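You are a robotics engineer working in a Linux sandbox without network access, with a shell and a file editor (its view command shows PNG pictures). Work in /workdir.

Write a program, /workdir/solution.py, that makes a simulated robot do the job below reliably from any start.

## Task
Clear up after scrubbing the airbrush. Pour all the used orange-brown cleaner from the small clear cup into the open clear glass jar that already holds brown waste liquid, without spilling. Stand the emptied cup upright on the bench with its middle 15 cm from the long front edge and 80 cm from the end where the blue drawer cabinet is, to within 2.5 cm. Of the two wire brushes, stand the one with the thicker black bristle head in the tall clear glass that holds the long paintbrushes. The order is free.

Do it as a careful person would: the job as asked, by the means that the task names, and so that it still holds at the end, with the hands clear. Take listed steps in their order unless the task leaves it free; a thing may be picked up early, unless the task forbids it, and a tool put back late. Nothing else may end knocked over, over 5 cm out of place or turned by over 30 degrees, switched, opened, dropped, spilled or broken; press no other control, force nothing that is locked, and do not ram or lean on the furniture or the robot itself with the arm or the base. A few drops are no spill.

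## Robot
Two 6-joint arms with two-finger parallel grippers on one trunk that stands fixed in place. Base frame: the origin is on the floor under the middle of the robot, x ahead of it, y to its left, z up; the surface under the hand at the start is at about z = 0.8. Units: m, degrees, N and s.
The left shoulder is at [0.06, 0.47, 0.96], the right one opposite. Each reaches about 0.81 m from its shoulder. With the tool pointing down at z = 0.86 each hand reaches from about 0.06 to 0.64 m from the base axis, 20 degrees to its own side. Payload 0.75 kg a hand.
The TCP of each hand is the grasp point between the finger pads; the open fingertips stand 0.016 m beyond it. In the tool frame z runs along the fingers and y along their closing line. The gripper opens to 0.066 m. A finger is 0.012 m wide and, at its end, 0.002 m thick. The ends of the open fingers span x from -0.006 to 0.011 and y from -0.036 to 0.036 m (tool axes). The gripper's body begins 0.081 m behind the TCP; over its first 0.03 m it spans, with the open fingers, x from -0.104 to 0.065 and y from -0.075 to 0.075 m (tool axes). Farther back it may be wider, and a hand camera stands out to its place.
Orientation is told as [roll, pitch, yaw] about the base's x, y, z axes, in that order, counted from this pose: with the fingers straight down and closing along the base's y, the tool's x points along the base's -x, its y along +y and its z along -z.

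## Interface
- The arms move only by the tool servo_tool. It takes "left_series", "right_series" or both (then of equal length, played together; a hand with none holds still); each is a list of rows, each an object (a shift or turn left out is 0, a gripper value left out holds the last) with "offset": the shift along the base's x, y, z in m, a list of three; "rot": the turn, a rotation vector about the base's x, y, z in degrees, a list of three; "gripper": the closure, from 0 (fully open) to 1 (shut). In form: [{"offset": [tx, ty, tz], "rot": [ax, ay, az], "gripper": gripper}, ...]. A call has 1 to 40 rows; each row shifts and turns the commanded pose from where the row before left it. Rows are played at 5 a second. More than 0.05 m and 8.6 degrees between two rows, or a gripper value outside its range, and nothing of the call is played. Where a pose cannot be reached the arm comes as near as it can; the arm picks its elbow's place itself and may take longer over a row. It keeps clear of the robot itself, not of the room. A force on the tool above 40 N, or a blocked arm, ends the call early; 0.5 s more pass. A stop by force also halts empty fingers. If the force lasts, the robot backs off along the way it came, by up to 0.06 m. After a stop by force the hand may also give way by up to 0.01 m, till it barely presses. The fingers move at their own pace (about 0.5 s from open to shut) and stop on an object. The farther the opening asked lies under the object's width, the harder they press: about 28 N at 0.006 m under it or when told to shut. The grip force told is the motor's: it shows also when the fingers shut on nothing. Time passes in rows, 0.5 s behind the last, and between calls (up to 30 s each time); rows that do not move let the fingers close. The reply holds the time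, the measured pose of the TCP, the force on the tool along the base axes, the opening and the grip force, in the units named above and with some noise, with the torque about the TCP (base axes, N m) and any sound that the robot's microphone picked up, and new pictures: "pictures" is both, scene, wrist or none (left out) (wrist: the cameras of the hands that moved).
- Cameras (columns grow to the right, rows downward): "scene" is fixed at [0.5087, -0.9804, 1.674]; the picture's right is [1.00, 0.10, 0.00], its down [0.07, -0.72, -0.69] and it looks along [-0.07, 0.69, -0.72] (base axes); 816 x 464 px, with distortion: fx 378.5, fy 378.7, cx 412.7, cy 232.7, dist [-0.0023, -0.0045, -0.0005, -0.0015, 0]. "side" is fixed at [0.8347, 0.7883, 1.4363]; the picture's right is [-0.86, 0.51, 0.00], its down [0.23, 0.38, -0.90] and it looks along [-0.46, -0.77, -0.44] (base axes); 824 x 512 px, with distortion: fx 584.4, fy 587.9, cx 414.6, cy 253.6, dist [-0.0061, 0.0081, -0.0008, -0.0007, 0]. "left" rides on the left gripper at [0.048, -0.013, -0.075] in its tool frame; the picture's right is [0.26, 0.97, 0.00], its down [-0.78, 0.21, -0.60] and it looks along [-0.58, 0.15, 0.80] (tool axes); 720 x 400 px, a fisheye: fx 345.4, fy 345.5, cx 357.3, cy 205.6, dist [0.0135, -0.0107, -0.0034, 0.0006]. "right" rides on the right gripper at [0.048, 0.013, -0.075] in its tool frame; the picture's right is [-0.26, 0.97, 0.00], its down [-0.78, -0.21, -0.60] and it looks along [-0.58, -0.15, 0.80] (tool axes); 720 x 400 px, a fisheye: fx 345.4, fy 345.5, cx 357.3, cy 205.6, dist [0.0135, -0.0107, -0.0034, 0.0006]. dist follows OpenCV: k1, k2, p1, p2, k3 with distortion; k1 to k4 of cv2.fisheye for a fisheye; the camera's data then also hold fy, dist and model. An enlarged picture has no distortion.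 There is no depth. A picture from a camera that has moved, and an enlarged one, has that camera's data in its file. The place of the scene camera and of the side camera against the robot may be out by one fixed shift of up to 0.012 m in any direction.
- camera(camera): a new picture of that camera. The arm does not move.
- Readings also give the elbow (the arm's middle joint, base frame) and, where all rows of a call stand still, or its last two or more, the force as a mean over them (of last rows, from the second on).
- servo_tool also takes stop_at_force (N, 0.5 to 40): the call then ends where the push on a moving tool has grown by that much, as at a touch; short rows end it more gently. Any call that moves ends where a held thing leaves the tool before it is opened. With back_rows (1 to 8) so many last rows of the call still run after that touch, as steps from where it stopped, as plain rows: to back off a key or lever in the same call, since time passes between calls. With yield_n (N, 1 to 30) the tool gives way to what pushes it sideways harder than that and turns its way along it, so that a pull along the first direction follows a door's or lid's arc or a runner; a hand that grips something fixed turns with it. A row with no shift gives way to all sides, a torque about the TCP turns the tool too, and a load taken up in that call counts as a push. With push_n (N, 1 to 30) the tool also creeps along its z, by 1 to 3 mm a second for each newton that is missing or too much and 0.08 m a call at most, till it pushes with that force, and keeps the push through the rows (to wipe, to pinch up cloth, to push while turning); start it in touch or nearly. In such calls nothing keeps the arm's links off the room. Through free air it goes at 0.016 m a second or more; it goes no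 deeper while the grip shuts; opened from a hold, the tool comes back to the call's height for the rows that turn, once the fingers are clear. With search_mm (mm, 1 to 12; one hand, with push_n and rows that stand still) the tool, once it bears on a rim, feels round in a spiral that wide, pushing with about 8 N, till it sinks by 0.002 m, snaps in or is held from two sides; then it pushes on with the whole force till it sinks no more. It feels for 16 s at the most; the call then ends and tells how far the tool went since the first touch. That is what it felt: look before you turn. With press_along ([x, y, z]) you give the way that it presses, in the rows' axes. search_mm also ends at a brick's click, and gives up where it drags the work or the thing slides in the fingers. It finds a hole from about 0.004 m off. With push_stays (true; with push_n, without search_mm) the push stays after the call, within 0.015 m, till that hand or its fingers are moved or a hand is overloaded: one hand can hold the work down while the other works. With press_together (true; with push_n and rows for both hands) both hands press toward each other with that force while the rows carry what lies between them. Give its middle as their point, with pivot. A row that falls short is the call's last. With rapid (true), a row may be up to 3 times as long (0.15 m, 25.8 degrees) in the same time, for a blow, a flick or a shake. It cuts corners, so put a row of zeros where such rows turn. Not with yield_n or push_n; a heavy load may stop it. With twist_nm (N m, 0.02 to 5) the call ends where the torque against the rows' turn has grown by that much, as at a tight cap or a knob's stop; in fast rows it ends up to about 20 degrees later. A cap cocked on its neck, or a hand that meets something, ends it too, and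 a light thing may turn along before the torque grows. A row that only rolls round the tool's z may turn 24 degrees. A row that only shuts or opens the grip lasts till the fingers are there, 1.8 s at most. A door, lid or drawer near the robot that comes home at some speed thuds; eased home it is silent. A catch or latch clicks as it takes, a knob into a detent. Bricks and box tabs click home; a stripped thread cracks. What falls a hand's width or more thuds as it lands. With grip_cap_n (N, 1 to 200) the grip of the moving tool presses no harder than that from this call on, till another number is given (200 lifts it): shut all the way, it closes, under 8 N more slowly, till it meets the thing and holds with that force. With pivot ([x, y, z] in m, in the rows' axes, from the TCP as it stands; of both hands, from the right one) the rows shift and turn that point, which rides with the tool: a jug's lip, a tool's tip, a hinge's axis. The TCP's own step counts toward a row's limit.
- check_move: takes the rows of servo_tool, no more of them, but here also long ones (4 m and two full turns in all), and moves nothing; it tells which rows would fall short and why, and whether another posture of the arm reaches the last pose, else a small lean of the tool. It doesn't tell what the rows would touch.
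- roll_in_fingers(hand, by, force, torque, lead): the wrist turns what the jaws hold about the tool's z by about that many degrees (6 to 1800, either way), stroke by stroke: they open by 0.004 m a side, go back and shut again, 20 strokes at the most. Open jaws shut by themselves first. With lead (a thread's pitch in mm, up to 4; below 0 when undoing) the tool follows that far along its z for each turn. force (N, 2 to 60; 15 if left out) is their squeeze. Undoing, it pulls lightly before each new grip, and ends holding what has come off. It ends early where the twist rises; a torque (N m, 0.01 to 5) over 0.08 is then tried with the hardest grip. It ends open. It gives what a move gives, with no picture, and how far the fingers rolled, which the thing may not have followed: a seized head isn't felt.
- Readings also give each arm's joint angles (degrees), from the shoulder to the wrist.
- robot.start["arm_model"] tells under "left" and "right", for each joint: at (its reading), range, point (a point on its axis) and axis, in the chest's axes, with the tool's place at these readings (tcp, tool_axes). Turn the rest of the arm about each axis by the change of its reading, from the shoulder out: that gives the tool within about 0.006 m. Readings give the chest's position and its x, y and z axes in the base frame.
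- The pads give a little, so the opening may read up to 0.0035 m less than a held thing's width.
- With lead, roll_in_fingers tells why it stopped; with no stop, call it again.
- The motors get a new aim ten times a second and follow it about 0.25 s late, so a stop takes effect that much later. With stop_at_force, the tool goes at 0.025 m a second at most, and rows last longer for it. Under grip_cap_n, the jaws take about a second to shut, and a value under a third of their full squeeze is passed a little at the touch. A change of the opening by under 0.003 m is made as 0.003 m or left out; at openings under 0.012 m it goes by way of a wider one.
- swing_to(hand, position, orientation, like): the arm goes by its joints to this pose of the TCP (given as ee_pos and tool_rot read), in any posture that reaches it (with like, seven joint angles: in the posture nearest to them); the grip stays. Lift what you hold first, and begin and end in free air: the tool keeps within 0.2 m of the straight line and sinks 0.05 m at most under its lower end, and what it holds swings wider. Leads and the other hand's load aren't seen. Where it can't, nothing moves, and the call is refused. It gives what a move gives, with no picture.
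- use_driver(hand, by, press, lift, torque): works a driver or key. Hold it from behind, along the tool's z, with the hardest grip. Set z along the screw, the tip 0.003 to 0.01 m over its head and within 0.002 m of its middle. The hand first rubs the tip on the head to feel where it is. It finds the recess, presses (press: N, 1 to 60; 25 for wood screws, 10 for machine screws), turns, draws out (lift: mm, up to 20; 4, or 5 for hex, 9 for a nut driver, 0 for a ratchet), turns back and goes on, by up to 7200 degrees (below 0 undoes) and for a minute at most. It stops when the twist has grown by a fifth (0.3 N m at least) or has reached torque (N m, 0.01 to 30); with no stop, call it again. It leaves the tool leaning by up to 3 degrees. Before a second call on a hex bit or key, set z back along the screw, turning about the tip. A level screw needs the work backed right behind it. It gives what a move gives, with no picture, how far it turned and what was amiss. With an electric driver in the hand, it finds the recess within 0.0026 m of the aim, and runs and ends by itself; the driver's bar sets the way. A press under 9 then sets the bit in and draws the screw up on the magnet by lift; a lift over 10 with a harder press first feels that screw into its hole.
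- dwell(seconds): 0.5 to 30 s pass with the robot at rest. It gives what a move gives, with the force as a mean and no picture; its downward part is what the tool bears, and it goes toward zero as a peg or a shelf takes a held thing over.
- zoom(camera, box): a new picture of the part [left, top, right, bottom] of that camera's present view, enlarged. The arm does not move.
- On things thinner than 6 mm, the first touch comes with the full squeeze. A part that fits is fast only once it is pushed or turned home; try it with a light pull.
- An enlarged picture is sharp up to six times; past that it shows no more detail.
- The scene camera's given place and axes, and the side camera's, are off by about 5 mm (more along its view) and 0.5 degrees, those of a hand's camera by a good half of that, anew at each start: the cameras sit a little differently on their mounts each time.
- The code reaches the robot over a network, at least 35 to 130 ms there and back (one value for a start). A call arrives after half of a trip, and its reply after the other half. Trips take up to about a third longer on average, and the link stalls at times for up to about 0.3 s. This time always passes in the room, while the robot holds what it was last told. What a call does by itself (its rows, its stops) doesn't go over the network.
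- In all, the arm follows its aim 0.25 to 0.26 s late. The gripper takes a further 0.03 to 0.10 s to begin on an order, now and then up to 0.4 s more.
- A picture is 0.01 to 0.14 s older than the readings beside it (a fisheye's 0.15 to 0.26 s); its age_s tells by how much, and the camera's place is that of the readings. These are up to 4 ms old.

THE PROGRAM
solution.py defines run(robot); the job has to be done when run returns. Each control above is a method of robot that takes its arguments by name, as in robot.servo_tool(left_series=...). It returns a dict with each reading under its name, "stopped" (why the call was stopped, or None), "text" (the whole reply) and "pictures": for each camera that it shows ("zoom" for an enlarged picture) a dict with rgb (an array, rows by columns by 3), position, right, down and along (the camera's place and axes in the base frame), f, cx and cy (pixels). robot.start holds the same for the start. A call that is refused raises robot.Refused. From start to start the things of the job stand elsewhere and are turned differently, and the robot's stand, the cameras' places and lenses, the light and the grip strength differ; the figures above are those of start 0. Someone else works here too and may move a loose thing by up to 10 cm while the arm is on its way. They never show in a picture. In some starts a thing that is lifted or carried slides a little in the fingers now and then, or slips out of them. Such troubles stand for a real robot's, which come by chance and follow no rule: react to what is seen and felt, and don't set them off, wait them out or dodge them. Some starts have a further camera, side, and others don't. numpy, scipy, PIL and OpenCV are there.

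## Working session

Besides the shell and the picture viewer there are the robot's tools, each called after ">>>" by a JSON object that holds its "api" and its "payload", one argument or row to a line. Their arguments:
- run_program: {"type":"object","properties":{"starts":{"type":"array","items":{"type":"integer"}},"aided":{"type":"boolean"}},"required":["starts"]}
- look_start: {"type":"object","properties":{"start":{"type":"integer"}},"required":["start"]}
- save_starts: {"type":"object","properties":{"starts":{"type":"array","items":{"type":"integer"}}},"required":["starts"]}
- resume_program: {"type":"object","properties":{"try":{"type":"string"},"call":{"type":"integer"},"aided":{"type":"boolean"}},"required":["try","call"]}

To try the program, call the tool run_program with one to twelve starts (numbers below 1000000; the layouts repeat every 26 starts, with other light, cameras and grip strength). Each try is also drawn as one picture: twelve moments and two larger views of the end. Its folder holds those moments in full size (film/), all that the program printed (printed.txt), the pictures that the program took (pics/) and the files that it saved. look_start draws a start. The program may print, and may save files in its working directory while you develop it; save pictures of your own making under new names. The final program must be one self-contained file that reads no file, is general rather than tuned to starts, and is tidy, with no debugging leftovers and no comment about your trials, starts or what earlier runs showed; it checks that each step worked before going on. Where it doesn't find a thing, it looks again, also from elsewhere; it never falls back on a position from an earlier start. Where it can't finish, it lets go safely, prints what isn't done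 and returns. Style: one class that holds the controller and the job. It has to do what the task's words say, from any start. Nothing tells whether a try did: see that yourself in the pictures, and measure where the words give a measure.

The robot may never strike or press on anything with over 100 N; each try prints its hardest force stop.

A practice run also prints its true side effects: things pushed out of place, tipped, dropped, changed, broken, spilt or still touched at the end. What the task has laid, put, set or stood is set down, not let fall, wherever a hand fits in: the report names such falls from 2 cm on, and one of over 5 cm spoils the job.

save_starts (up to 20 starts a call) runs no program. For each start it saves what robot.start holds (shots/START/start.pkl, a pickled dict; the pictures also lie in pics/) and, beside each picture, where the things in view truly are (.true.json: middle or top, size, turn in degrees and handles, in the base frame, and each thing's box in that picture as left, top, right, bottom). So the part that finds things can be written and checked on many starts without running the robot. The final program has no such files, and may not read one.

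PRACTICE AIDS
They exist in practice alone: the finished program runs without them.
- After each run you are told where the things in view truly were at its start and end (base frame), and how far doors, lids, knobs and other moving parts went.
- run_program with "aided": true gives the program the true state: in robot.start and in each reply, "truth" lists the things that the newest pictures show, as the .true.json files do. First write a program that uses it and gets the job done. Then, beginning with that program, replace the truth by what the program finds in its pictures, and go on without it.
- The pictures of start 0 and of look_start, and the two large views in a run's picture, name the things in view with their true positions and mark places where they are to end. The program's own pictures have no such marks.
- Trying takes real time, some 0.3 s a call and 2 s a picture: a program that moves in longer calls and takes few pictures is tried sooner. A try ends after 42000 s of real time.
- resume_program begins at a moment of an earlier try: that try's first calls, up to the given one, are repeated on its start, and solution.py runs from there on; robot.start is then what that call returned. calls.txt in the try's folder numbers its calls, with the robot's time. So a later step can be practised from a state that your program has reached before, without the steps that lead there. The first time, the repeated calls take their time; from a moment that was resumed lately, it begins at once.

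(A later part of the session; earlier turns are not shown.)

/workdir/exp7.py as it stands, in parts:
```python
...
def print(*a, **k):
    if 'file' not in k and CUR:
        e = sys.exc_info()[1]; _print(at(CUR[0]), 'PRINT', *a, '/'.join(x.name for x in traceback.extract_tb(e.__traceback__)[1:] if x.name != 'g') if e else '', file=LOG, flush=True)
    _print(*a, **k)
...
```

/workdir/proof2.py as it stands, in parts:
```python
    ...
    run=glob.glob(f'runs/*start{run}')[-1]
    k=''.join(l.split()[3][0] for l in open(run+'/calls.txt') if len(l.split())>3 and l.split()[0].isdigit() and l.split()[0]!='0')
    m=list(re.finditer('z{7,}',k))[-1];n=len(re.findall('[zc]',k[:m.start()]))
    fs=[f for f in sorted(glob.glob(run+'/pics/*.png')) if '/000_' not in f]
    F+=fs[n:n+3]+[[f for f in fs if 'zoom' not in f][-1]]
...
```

>>> {"api": "run_program", "payload": {
  "starts": [18223,20825,23420,28604,31218,33809,36422]
}}

```text
start 18223: the program ran to its end; ended at 432 s after 287 calls; force stops 0; side effects: none; picture: runs/027_start18223/film.png
truly, at the start (base frame, m): small plastic cup middle [0.667, -0.102, 0.816], turned -90.0 degrees; waste jar middle [0.468, -0.225, 0.847], turned -91.0 degrees; front bench strip top [0.38, -0.1, 0.8], turned -90.0 degrees; big cleaning brush middle [0.412, 0.0, 0.804], turned -90.0 degrees; tall glass middle [0.427, 0.171, 0.875], turned -121.0 degrees; art brush middle [0.422, 0.151, 0.926], turned -103.0 degrees; art brush middle [0.434, 0.151, 0.926], turned -72.0 degrees; art brush middle [0.447, 0.162, 0.926], turned -24.0 degrees; art brush middle [0.447, 0.175, 0.924], turned -27.0 degrees
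truly, at the end (base frame, m): small plastic cup middle [0.39, -0.098, 0.816], turned -83.0 degrees; waste jar middle [0.468, -0.225, 0.847], turned -91.0 degrees; front bench strip top [0.38, -0.1, 0.8], turned -90.0 degrees; big cleaning brush middle [0.424, 0.171, 0.855], turned 157.0 degrees; tall glass middle [0.427, 0.171, 0.875], turned -121.0 degrees; art brush middle [0.447, 0.175, 0.924], turned -27.0 degrees; art brush middle [0.447, 0.162, 0.926], turned -24.0 degrees; art brush middle [0.422, 0.151, 0.926], turned -103.0 degrees; art brush middle [0.434, 0.151, 0.926], turned -72.0 degrees; waste jar cap middle [0.58, -0.44, 0.806], turned -90.0 degrees; spray trigger middle [0.675, 0.5, 0.897], slid to -0.0 (shut 0.0, open 0.003)
truly, parts that move: pliers handle turns from 0 (shut) to 28 (open) degrees: -0 at the start, -0 to -0 on the way, -0 at the end; turntable plate turns from 0 (shut) to 360 (open) degrees: 0 at the start, 0 to 0 on the way, 0 at the end; regulator knob turns from 0 (shut) to 280 (open) degrees: 0 at the start, 0 to 0 on the way, 0 at the end; compressor power key slides from 0 (shut) to 2 (open) mm: -0 at the start, -0 to -0 on the way, -0 at the end; spray trigger slides from 0 (shut) to 3 (open) mm: -0 at the start, -0 to -0 on the way, -0 at the end
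The job is done.

start 20825: the program ran to its end; ended at 444 s after 284 calls; force stops 0; side effects: none; picture: runs/027_start20825/film.png
truly, at the start (base frame, m): small plastic cup middle [0.667, -0.102, 0.816], turned -90.0 degrees; waste jar middle [0.485, -0.257, 0.847], turned -168.0 degrees; front bench strip top [0.38, -0.1, 0.8], turned -90.0 degrees; big cleaning brush middle [0.412, 0.0, 0.804], turned -90.0 degrees; tall glass middle [0.43, 0.187, 0.875], turned 152.0 degrees; art brush middle [0.41, 0.179, 0.926], turned -159.0 degrees; art brush middle [0.422, 0.166, 0.926], turned -111.0 degrees; art brush middle [0.409, 0.191, 0.926], turned 170.0 degrees; art brush middle [0.435, 0.168, 0.924], turned -114.0 degrees
truly, at the end (base frame, m): small plastic cup middle [0.39, -0.101, 0.816], turned -40.0 degrees; waste jar middle [0.485, -0.257, 0.847], turned -168.0 degrees; front bench strip top [0.38, -0.1, 0.8], turned -90.0 degrees; big cleaning brush middle [0.433, 0.189, 0.855], turned 77.0 degrees; tall glass middle [0.43, 0.187, 0.875], turned 152.0 degrees; art brush middle [0.409, 0.191, 0.926], turned 170.0 degrees; art brush middle [0.41, 0.179, 0.926], turned -159.0 degrees; art brush middle [0.422, 0.166, 0.926], turned -111.0 degrees; art brush middle [0.435, 0.168, 0.924], turned -114.0 degrees; waste jar cap middle [0.58, -0.44, 0.806], turned -90.0 degrees; spray trigger middle [0.675, 0.5, 0.897], slid to -0.0 (shut 0.0, open 0.003); whole airbrush middle [0.665, 0.5, 0.877], turned -90.0 degrees
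truly, parts that move: pliers handle turns from 0 (shut) to 28 (open) degrees: -0 at the start, -0 to -0 on the way, -0 at the end; turntable plate turns from 0 (shut) to 360 (open) degrees: 0 at the start, 0 to 0 on the way, 0 at the end; spray trigger slides from 0 (shut) to 3 (open) mm: -0 at the start, -0 to -0 on the way, -0 at the end; regulator knob turns from 0 (shut) to 280 (open) degrees: 0 at the start, 0 to 0 on the way, 0 at the end; soft side of the wash bottle slides from 0 (shut) to 5 (open) mm: -0 at the start, -0 to -0 on the way, -0 at the end
The job is done.

start 23420: the program ran to its end; ended at 425 s after 283 calls; force stops 0; side effects: none; picture: runs/027_start23420/film.png
truly, at the start (base frame, m): small plastic cup middle [0.617, -0.152, 0.816], turned -90.0 degrees; waste jar middle [0.437, -0.155, 0.847], turned -57.0 degrees; front bench strip top [0.33, -0.15, 0.8], turned -90.0 degrees; big cleaning brush middle [0.362, -0.05, 0.804], turned -90.0 degrees; tall glass middle [0.386, 0.043, 0.875], turned 145.0 degrees; art brush middle [0.366, 0.049, 0.926], turned 163.0 degrees; art brush middle [0.365, 0.038, 0.926], turned -166.0 degrees; art brush middle [0.376, 0.023, 0.926], turned -118.0 degrees; art brush middle [0.389, 0.023, 0.924], turned -121.0 degrees
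truly, at the end (base frame, m): small plastic cup middle [0.342, -0.15, 0.816], turned -120.0 degrees; waste jar middle [0.437, -0.155, 0.847], turned -57.0 degrees; front bench strip top [0.33, -0.15, 0.8], turned -90.0 degrees; big cleaning brush middle [0.388, 0.044, 0.855], turned 101.0 degrees; tall glass middle [0.386, 0.043, 0.875], turned 145.0 degrees; waste jar cap middle [0.53, -0.49, 0.806], turned -90.0 degrees; whole airbrush middle [0.614, 0.45, 0.877], turned -90.0 degrees; air hose middle [0.595, 0.448, 0.813]
truly, parts that move: pliers handle turns from 0 (shut) to 28 (open) degrees: -0 at the start, -0 to -0 on the way, -0 at the end; turntable plate turns from 0 (shut) to 360 (open) degrees: 0 at the start, 0 to 0 on the way, 0 at the end; regulator knob turns from 0 (shut) to 280 (open) degrees: 0 at the start, 0 to 0 on the way, 0 at the end; spray trigger slides from 0 (shut) to 3 (open) mm: -0 at the start, -0 to -0 on the way, -0 at the end; drain lever turns from 0 (shut) to 90 (open) degrees: -0 at the start, -0 to -0 on the way, -0 at the end
The job is done.

start 28604: the program ran to its end; ended at 416 s after 274 calls; force stops 0; side effects: none; picture: runs/027_start28604/film.png
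truly, at the start (base frame, m): small plastic cup middle [0.617, -0.102, 0.816], turned -90.0 degrees; waste jar middle [0.436, -0.242, 0.847], turned -148.0 degrees; front bench strip top [0.33, -0.1, 0.8], turned -90.0 degrees; big cleaning brush middle [0.362, 0.0, 0.804], turned -90.0 degrees; tall glass middle [0.433, 0.252, 0.875], turned 72.0 degrees; art brush middle [0.415, 0.244, 0.924], turned 166.0 degrees; art brush middle [0.411, 0.256, 0.926], turned 169.0 degrees; art brush middle [0.422, 0.27, 0.926], turned 121.0 degrees; art brush middle [0.433, 0.273, 0.926], turned 90.0 degrees
truly, at the end (base frame, m): small plastic cup middle [0.343, -0.103, 0.816], turned -100.0 degrees; waste jar middle [0.436, -0.242, 0.847], turned -148.0 degrees; front bench strip top [0.33, -0.1, 0.8], turned -90.0 degrees; big cleaning brush middle [0.436, 0.246, 0.859], turned 45.0 degrees; tall glass middle [0.433, 0.252, 0.875], turned 72.0 degrees; art brush middle [0.421, 0.27, 0.926], turned 122.0 degrees; art brush middle [0.433, 0.273, 0.926], turned 89.0 degrees; art brush middle [0.411, 0.256, 0.926], turned 169.0 degrees; art brush middle [0.415, 0.244, 0.925], turned 165.0 degrees; spray trigger middle [0.625, 0.5, 0.897], slid to -0.0 (shut 0.0, open 0.003); waste jar cap middle [0.53, -0.44, 0.806], turned -90.0 degrees; whole airbrush middle [0.614, 0.5, 0.877], turned -90.0 degrees; air hose middle [0.595, 0.498, 0.813]
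truly, parts that move: pliers handle turns from 0 (shut) to 28 (open) degrees: -0 at the start, -0 to -0 on the way, -0 at the end; soft side of the wash bottle slides from 0 (shut) to 5 (open) mm: -0 at the start, -0 to -0 on the way, -0 at the end; turntable plate turns from 0 (shut) to 360 (open) degrees: 0 at the start, 0 to 0 on the way, 0 at the end; regulator knob turns from 0 (shut) to 280 (open) degrees: 0 at the start, 0 to 0 on the way, 0 at the end; spray trigger slides from 0 (shut) to 3 (open) mm: -0 at the start, -0 to -0 on the way, -0 at the end; drain lever turns from 0 (shut) to 90 (open) degrees: -0 at the start, -0 to -0 on the way, -0 at the end; compressor power key slides from 0 (shut) to 2 (open) mm: -0 at the start, -0 to -0 on the way, -0 at the end
The job is done.

start 31218: the program ran to its end; ended at 436 s after 283 calls; force stops 0; side effects: none; picture: runs/027_start31218/film.png
truly, at the start (base frame, m): small plastic cup middle [0.667, -0.102, 0.816], turned -90.0 degrees; waste jar middle [0.513, -0.326, 0.847], turned -142.0 degrees; front bench strip top [0.38, -0.1, 0.8], turned -90.0 degrees; big cleaning brush middle [0.412, 0.0, 0.804], turned -90.0 degrees; tall glass middle [0.507, 0.148, 0.875], turned 133.0 degrees; art brush middle [0.485, 0.147, 0.926], turned -177.0 degrees; art brush middle [0.493, 0.131, 0.926], turned -129.0 degrees; art brush middle [0.489, 0.158, 0.926], turned 151.0 degrees; art brush middle [0.506, 0.128, 0.924], turned -132.0 degrees
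truly, at the end (base frame, m): small plastic cup middle [0.389, -0.103, 0.816], turned -123.0 degrees; waste jar middle [0.513, -0.326, 0.847], turned -143.0 degrees; front bench strip top [0.38, -0.1, 0.8], turned -90.0 degrees; big cleaning brush middle [0.517, 0.151, 0.857], turned 149.0 degrees; tall glass middle [0.507, 0.148, 0.875], turned 133.0 degrees; art brush middle [0.489, 0.158, 0.926], turned 151.0 degrees; art brush middle [0.485, 0.147, 0.926], turned -177.0 degrees; waste jar cap middle [0.58, -0.44, 0.806], turned -90.0 degrees; art brush middle [0.493, 0.131, 0.926], turned -129.0 degrees; spray trigger middle [0.675, 0.5, 0.897], slid to -0.0 (shut 0.0, open 0.003); art brush middle [0.506, 0.128, 0.924], turned -133.0 degrees; whole airbrush middle [0.664, 0.5, 0.877], turned -90.0 degrees
truly, parts that move: pliers handle turns from 0 (shut) to 28 (open) degrees: -0 at the start, -0 to -0 on the way, -0 at the end; turntable plate turns from 0 (shut) to 360 (open) degrees: 0 at the start, 0 to 0 on the way, 0 at the end; regulator knob turns from 0 (shut) to 280 (open) degrees: 0 at the start, 0 to 0 on the way, 0 at the end; compressor power key slides from 0 (shut) to 2 (open) mm: -0 at the start, -0 to -0 on the way, -0 at the end; spray trigger slides from 0 (shut) to 3 (open) mm: -0 at the start, -0 to -0 on the way, -0 at the end; soft side of the wash bottle slides from 0 (shut) to 5 (open) mm: -0 at the start, -0 to -0 on the way, -0 at the end
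The job is done.

start 33809: the program ran to its end; ended at 418 s after 280 calls; force stops 0; side effects: none; picture: runs/027_start33809/film.png
truly, at the start (base frame, m): small plastic cup middle [0.667, -0.102, 0.816], turned -90.0 degrees; waste jar middle [0.388, -0.234, 0.847], turned -41.0 degrees; front bench strip top [0.38, -0.1, 0.8], turned -90.0 degrees; big cleaning brush middle [0.412, 0.0, 0.804], turned -90.0 degrees; tall glass middle [0.459, 0.151, 0.875], turned -61.0 degrees; art brush middle [0.474, 0.137, 0.926], turned -43.0 degrees; art brush middle [0.465, 0.17, 0.924], turned 33.0 degrees; art brush middle [0.48, 0.147, 0.926], turned -11.0 degrees; art brush middle [0.477, 0.164, 0.926], turned 37.0 degrees
truly, at the end (base frame, m): small plastic cup middle [0.389, -0.1, 0.816], turned -130.0 degrees; waste jar middle [0.388, -0.234, 0.847], turned -41.0 degrees; front bench strip top [0.38, -0.1, 0.8], turned -90.0 degrees; big cleaning brush middle [0.458, 0.147, 0.855], turned -29.0 degrees; tall glass middle [0.459, 0.151, 0.875], turned -61.0 degrees; art brush middle [0.465, 0.17, 0.924], turned 33.0 degrees; art brush middle [0.477, 0.164, 0.926], turned 37.0 degrees; art brush middle [0.48, 0.147, 0.926], turned -11.0 degrees; art brush middle [0.474, 0.137, 0.926], turned -43.0 degrees; waste jar cap middle [0.58, -0.44, 0.806], turned -90.0 degrees; spray trigger middle [0.675, 0.5, 0.897], slid to -0.0 (shut 0.0, open 0.003)
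truly, parts that move: pliers handle turns from 0 (shut) to 28 (open) degrees: -0 at the start, -0 to -0 on the way, -0 at the end; turntable plate turns from 0 (shut) to 360 (open) degrees: 0 at the start, 0 to 0 on the way, 0 at the end; regulator knob turns from 0 (shut) to 280 (open) degrees: 0 at the start, 0 to 0 on the way, 0 at the end; spray trigger slides from 0 (shut) to 3 (open) mm: -0 at the start, -0 to -0 on the way, -0 at the end; soft side of the wash bottle slides from 0 (shut) to 5 (open) mm: -0 at the start, -0 to -0 on the way, -0 at the end
The job is done.

start 36422: the program ran to its end; ended at 435 s after 291 calls; force stops 0; side effects: none; picture: runs/027_start36422/film.png
truly, at the start (base frame, m): small plastic cup middle [0.667, -0.102, 0.816], turned -90.0 degrees; waste jar middle [0.442, -0.281, 0.847], turned 54.0 degrees; front bench strip top [0.38, -0.1, 0.8], turned -90.0 degrees; big cleaning brush middle [0.412, 0.0, 0.804], turned -90.0 degrees; tall glass middle [0.378, 0.21, 0.875], turned 55.0 degrees; art brush middle [0.358, 0.207, 0.924], turned 149.0 degrees; art brush middle [0.358, 0.22, 0.926], turned 152.0 degrees; art brush middle [0.373, 0.231, 0.926], turned 104.0 degrees; art brush middle [0.384, 0.23, 0.926], turned 73.0 degrees
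truly, at the end (base frame, m): small plastic cup middle [0.391, -0.097, 0.816], turned -48.0 degrees; waste jar middle [0.442, -0.281, 0.847], turned 54.0 degrees; front bench strip top [0.38, -0.1, 0.8], turned -90.0 degrees; big cleaning brush middle [0.377, 0.21, 0.855], turned -86.0 degrees; tall glass middle [0.378, 0.21, 0.875], turned 55.0 degrees; art brush middle [0.373, 0.231, 0.926], turned 104.0 degrees; art brush middle [0.384, 0.23, 0.926], turned 73.0 degrees; art brush middle [0.358, 0.22, 0.926], turned 153.0 degrees; art brush middle [0.358, 0.207, 0.924], turned 149.0 degrees; waste jar cap middle [0.58, -0.44, 0.806], turned -90.0 degrees; spray trigger middle [0.675, 0.5, 0.897], slid to -0.0 (shut 0.0, open 0.003)
truly, parts that move: pliers handle turns from 0 (shut) to 28 (open) degrees: -0 at the start, -0 to -0 on the way, -0 at the end; turntable plate turns from 0 (shut) to 360 (open) degrees: 0 at the start, 0 to 0 on the way, 0 at the end; spray trigger slides from 0 (shut) to 3 (open) mm: -0 at the start, -0 to -0 on the way, -0 at the end; regulator knob turns from 0 (shut) to 280 (open) degrees: 0 at the start, 0 to 0 on the way, 0 at the end; soft side of the wash bottle slides from 0 (shut) to 5 (open) mm: -0 at the start, -0 to -0 on the way, -0 at the end
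The job is done.
```

```bash
cd /workdir && cat > proof3.py <<'E'
# proof3.py PREFIX... : per run both hands' in-glass close-ups and the right hand's last close-up of the cup
import sys,glob,re,cv2,os,numpy as np
cols=[]
def sq(f):
    im=cv2.imread(f);h,w=im.shape[:2];k=min(h,w);return cv2.resize(im[(h-k)//2:(h+k)//2,(w-k)//2:(w+k)//2],(152,152),interpolation=cv2.INTER_AREA)
for run in [r for p in sys.argv[1:] for r in sorted(glob.glob(f'runs/{p}*'))]:
    k=''.join(l.split()[3][0] for l in open(run+'/calls.txt') if len(l.split())>3 and l.split()[0].isdigit() and l.split()[0]!='0')
    m=list(re.finditer('z{7,}',k))[-1];n=len(re.findall('[zc]',k[:m.start()]))
    fs=[f for f in sorted(glob.glob(run+'/pics/*.png')) if '/000_' not in f]
    last=max(i for i,f in enumerate(fs) if 'zoom' not in f)
    im=np.vstack([sq(f) for f in(fs[n+1],fs[n+2],fs[last+2])]);cv2.putText(im,run.split('start')[1],(3,320),0,.5,(0,255,255),1);cols.append(im)
cv2.imwrite('v/a.png',np.hstack(cols))
E
python3 proof3.py 026 027
```

```text
(no output)
```

View /workdir/v/a.png

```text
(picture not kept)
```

```bash
cd /workdir && cmp solution.py runs/027_start36422/solution.py && echo same; python -c "import ast;ast.parse(open('solution.py').read());print('parses')"; wc -l solution.py; grep -nE "open\(|pickle|imwrite|np\.save|\.save\(|truth|TODO|DEBUG" solution.py; grep -nE "^(class|def|import|from) " solution.py; grep -niE "#.*(trial|earlier run|start [0-9])" solution.py
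```

```text
same
parses
1592 solution.py
7:from functools import reduce
8:from itertools import product
9:from types import SimpleNamespace as Record
11:import cv2
12:import numpy as np
13:from scipy.spatial.transform import Rotation
76:def norm(v):
80:def unit(v):
84:def inv(rot):
88:def apply(rot, v):
92:def turn(axis, angle):
99:def from_vector(v):
103:def to_vector(rot):
107:def from_axes(axes):
111:def angle_about(axis, u, v):
115:def aim(heading, tilt=0.0, lean=0.0):
120:def combinations(*values):
124:def box(xs, ys, zs, step):
128:def grid(low, high, step, z=BENCH):
134:def hand_shape(opening):
148:def forward(arm, q):
159:def inverse(arm, place, rot):
178:def slack(arm, q):
183:def strain(q):
188:def passable(arm, path, margin=0.0):
193:def choose(trouble, merit, *conditions):
201:def stand_off(place, rot, distance):
206:def circle(radius, height, count=24):
210:def brush_shape(head, handle):
215:def paintbrush_radius(height):
220:def paintbrush_gap(points, sides):
230:def project(view, points):
247:def in_picture(view, pixels):
253:def flatten(view, plane):
268:def blur(image, sigma):
272:def morph(mask, operation, radius):
277:def shades(image):
283:def wooden(image):
288:def painted(image):
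294:def grain(view, plane):
307:def match_grain(one, other, plane, reach, half=14):
339:def bench_hits(view, rays):
350:def sample(view, image, points, pixels=None):
361:def rescaled(view, point, detail):
368:def edges(view, point, detail):
376:def outline(profile, eye, count):
389:def outline_fit(views, profile, feet, detail, rots=np.eye(3), count=16):
406:def seated_cups(seats, place, rot):
412:def cup_seat(view, place, rot, known):
425:def tone(view, point, sigma):
431:def dark_spots(views, points):
442:def head_fit(views, heads, ways):
462:def wire_way(views, head, axis):
480:def best_fit(name, views, spot, reach):
496:def brown_share(views, points):
502:def likely_spots(name, views, spots):
517:def paintbrush_sides(views, foot):
527:def wood_chart(views, plane):
536:def first_edge(top, plane):
549:def peaks(points, score, apart, most):
558:def around(point, reach, step):
562:class Cleanup:
1591:def run(robot):
```

```bash
cd /workdir && for d in runs/026_* runs/027_*; do echo "== $d"; tail -n 4 $d/printed.txt; done
```

```text
== runs/026_start10413
The job is done.
== runs/026_start13016
The job is done.
== runs/026_start15621
The job is done.
== runs/026_start2610
The job is done.
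== runs/026_start650002
The job is done.
== runs/026_start7811
The job is done.
== runs/027_start18223
The job is done.
== runs/027_start20825
The job is done.
== runs/027_start23420
The job is done.
== runs/027_start28604
The job is done.
== runs/027_start31218
The job is done.
== runs/027_start33809
The job is done.
== runs/027_start36422
The job is done.
```

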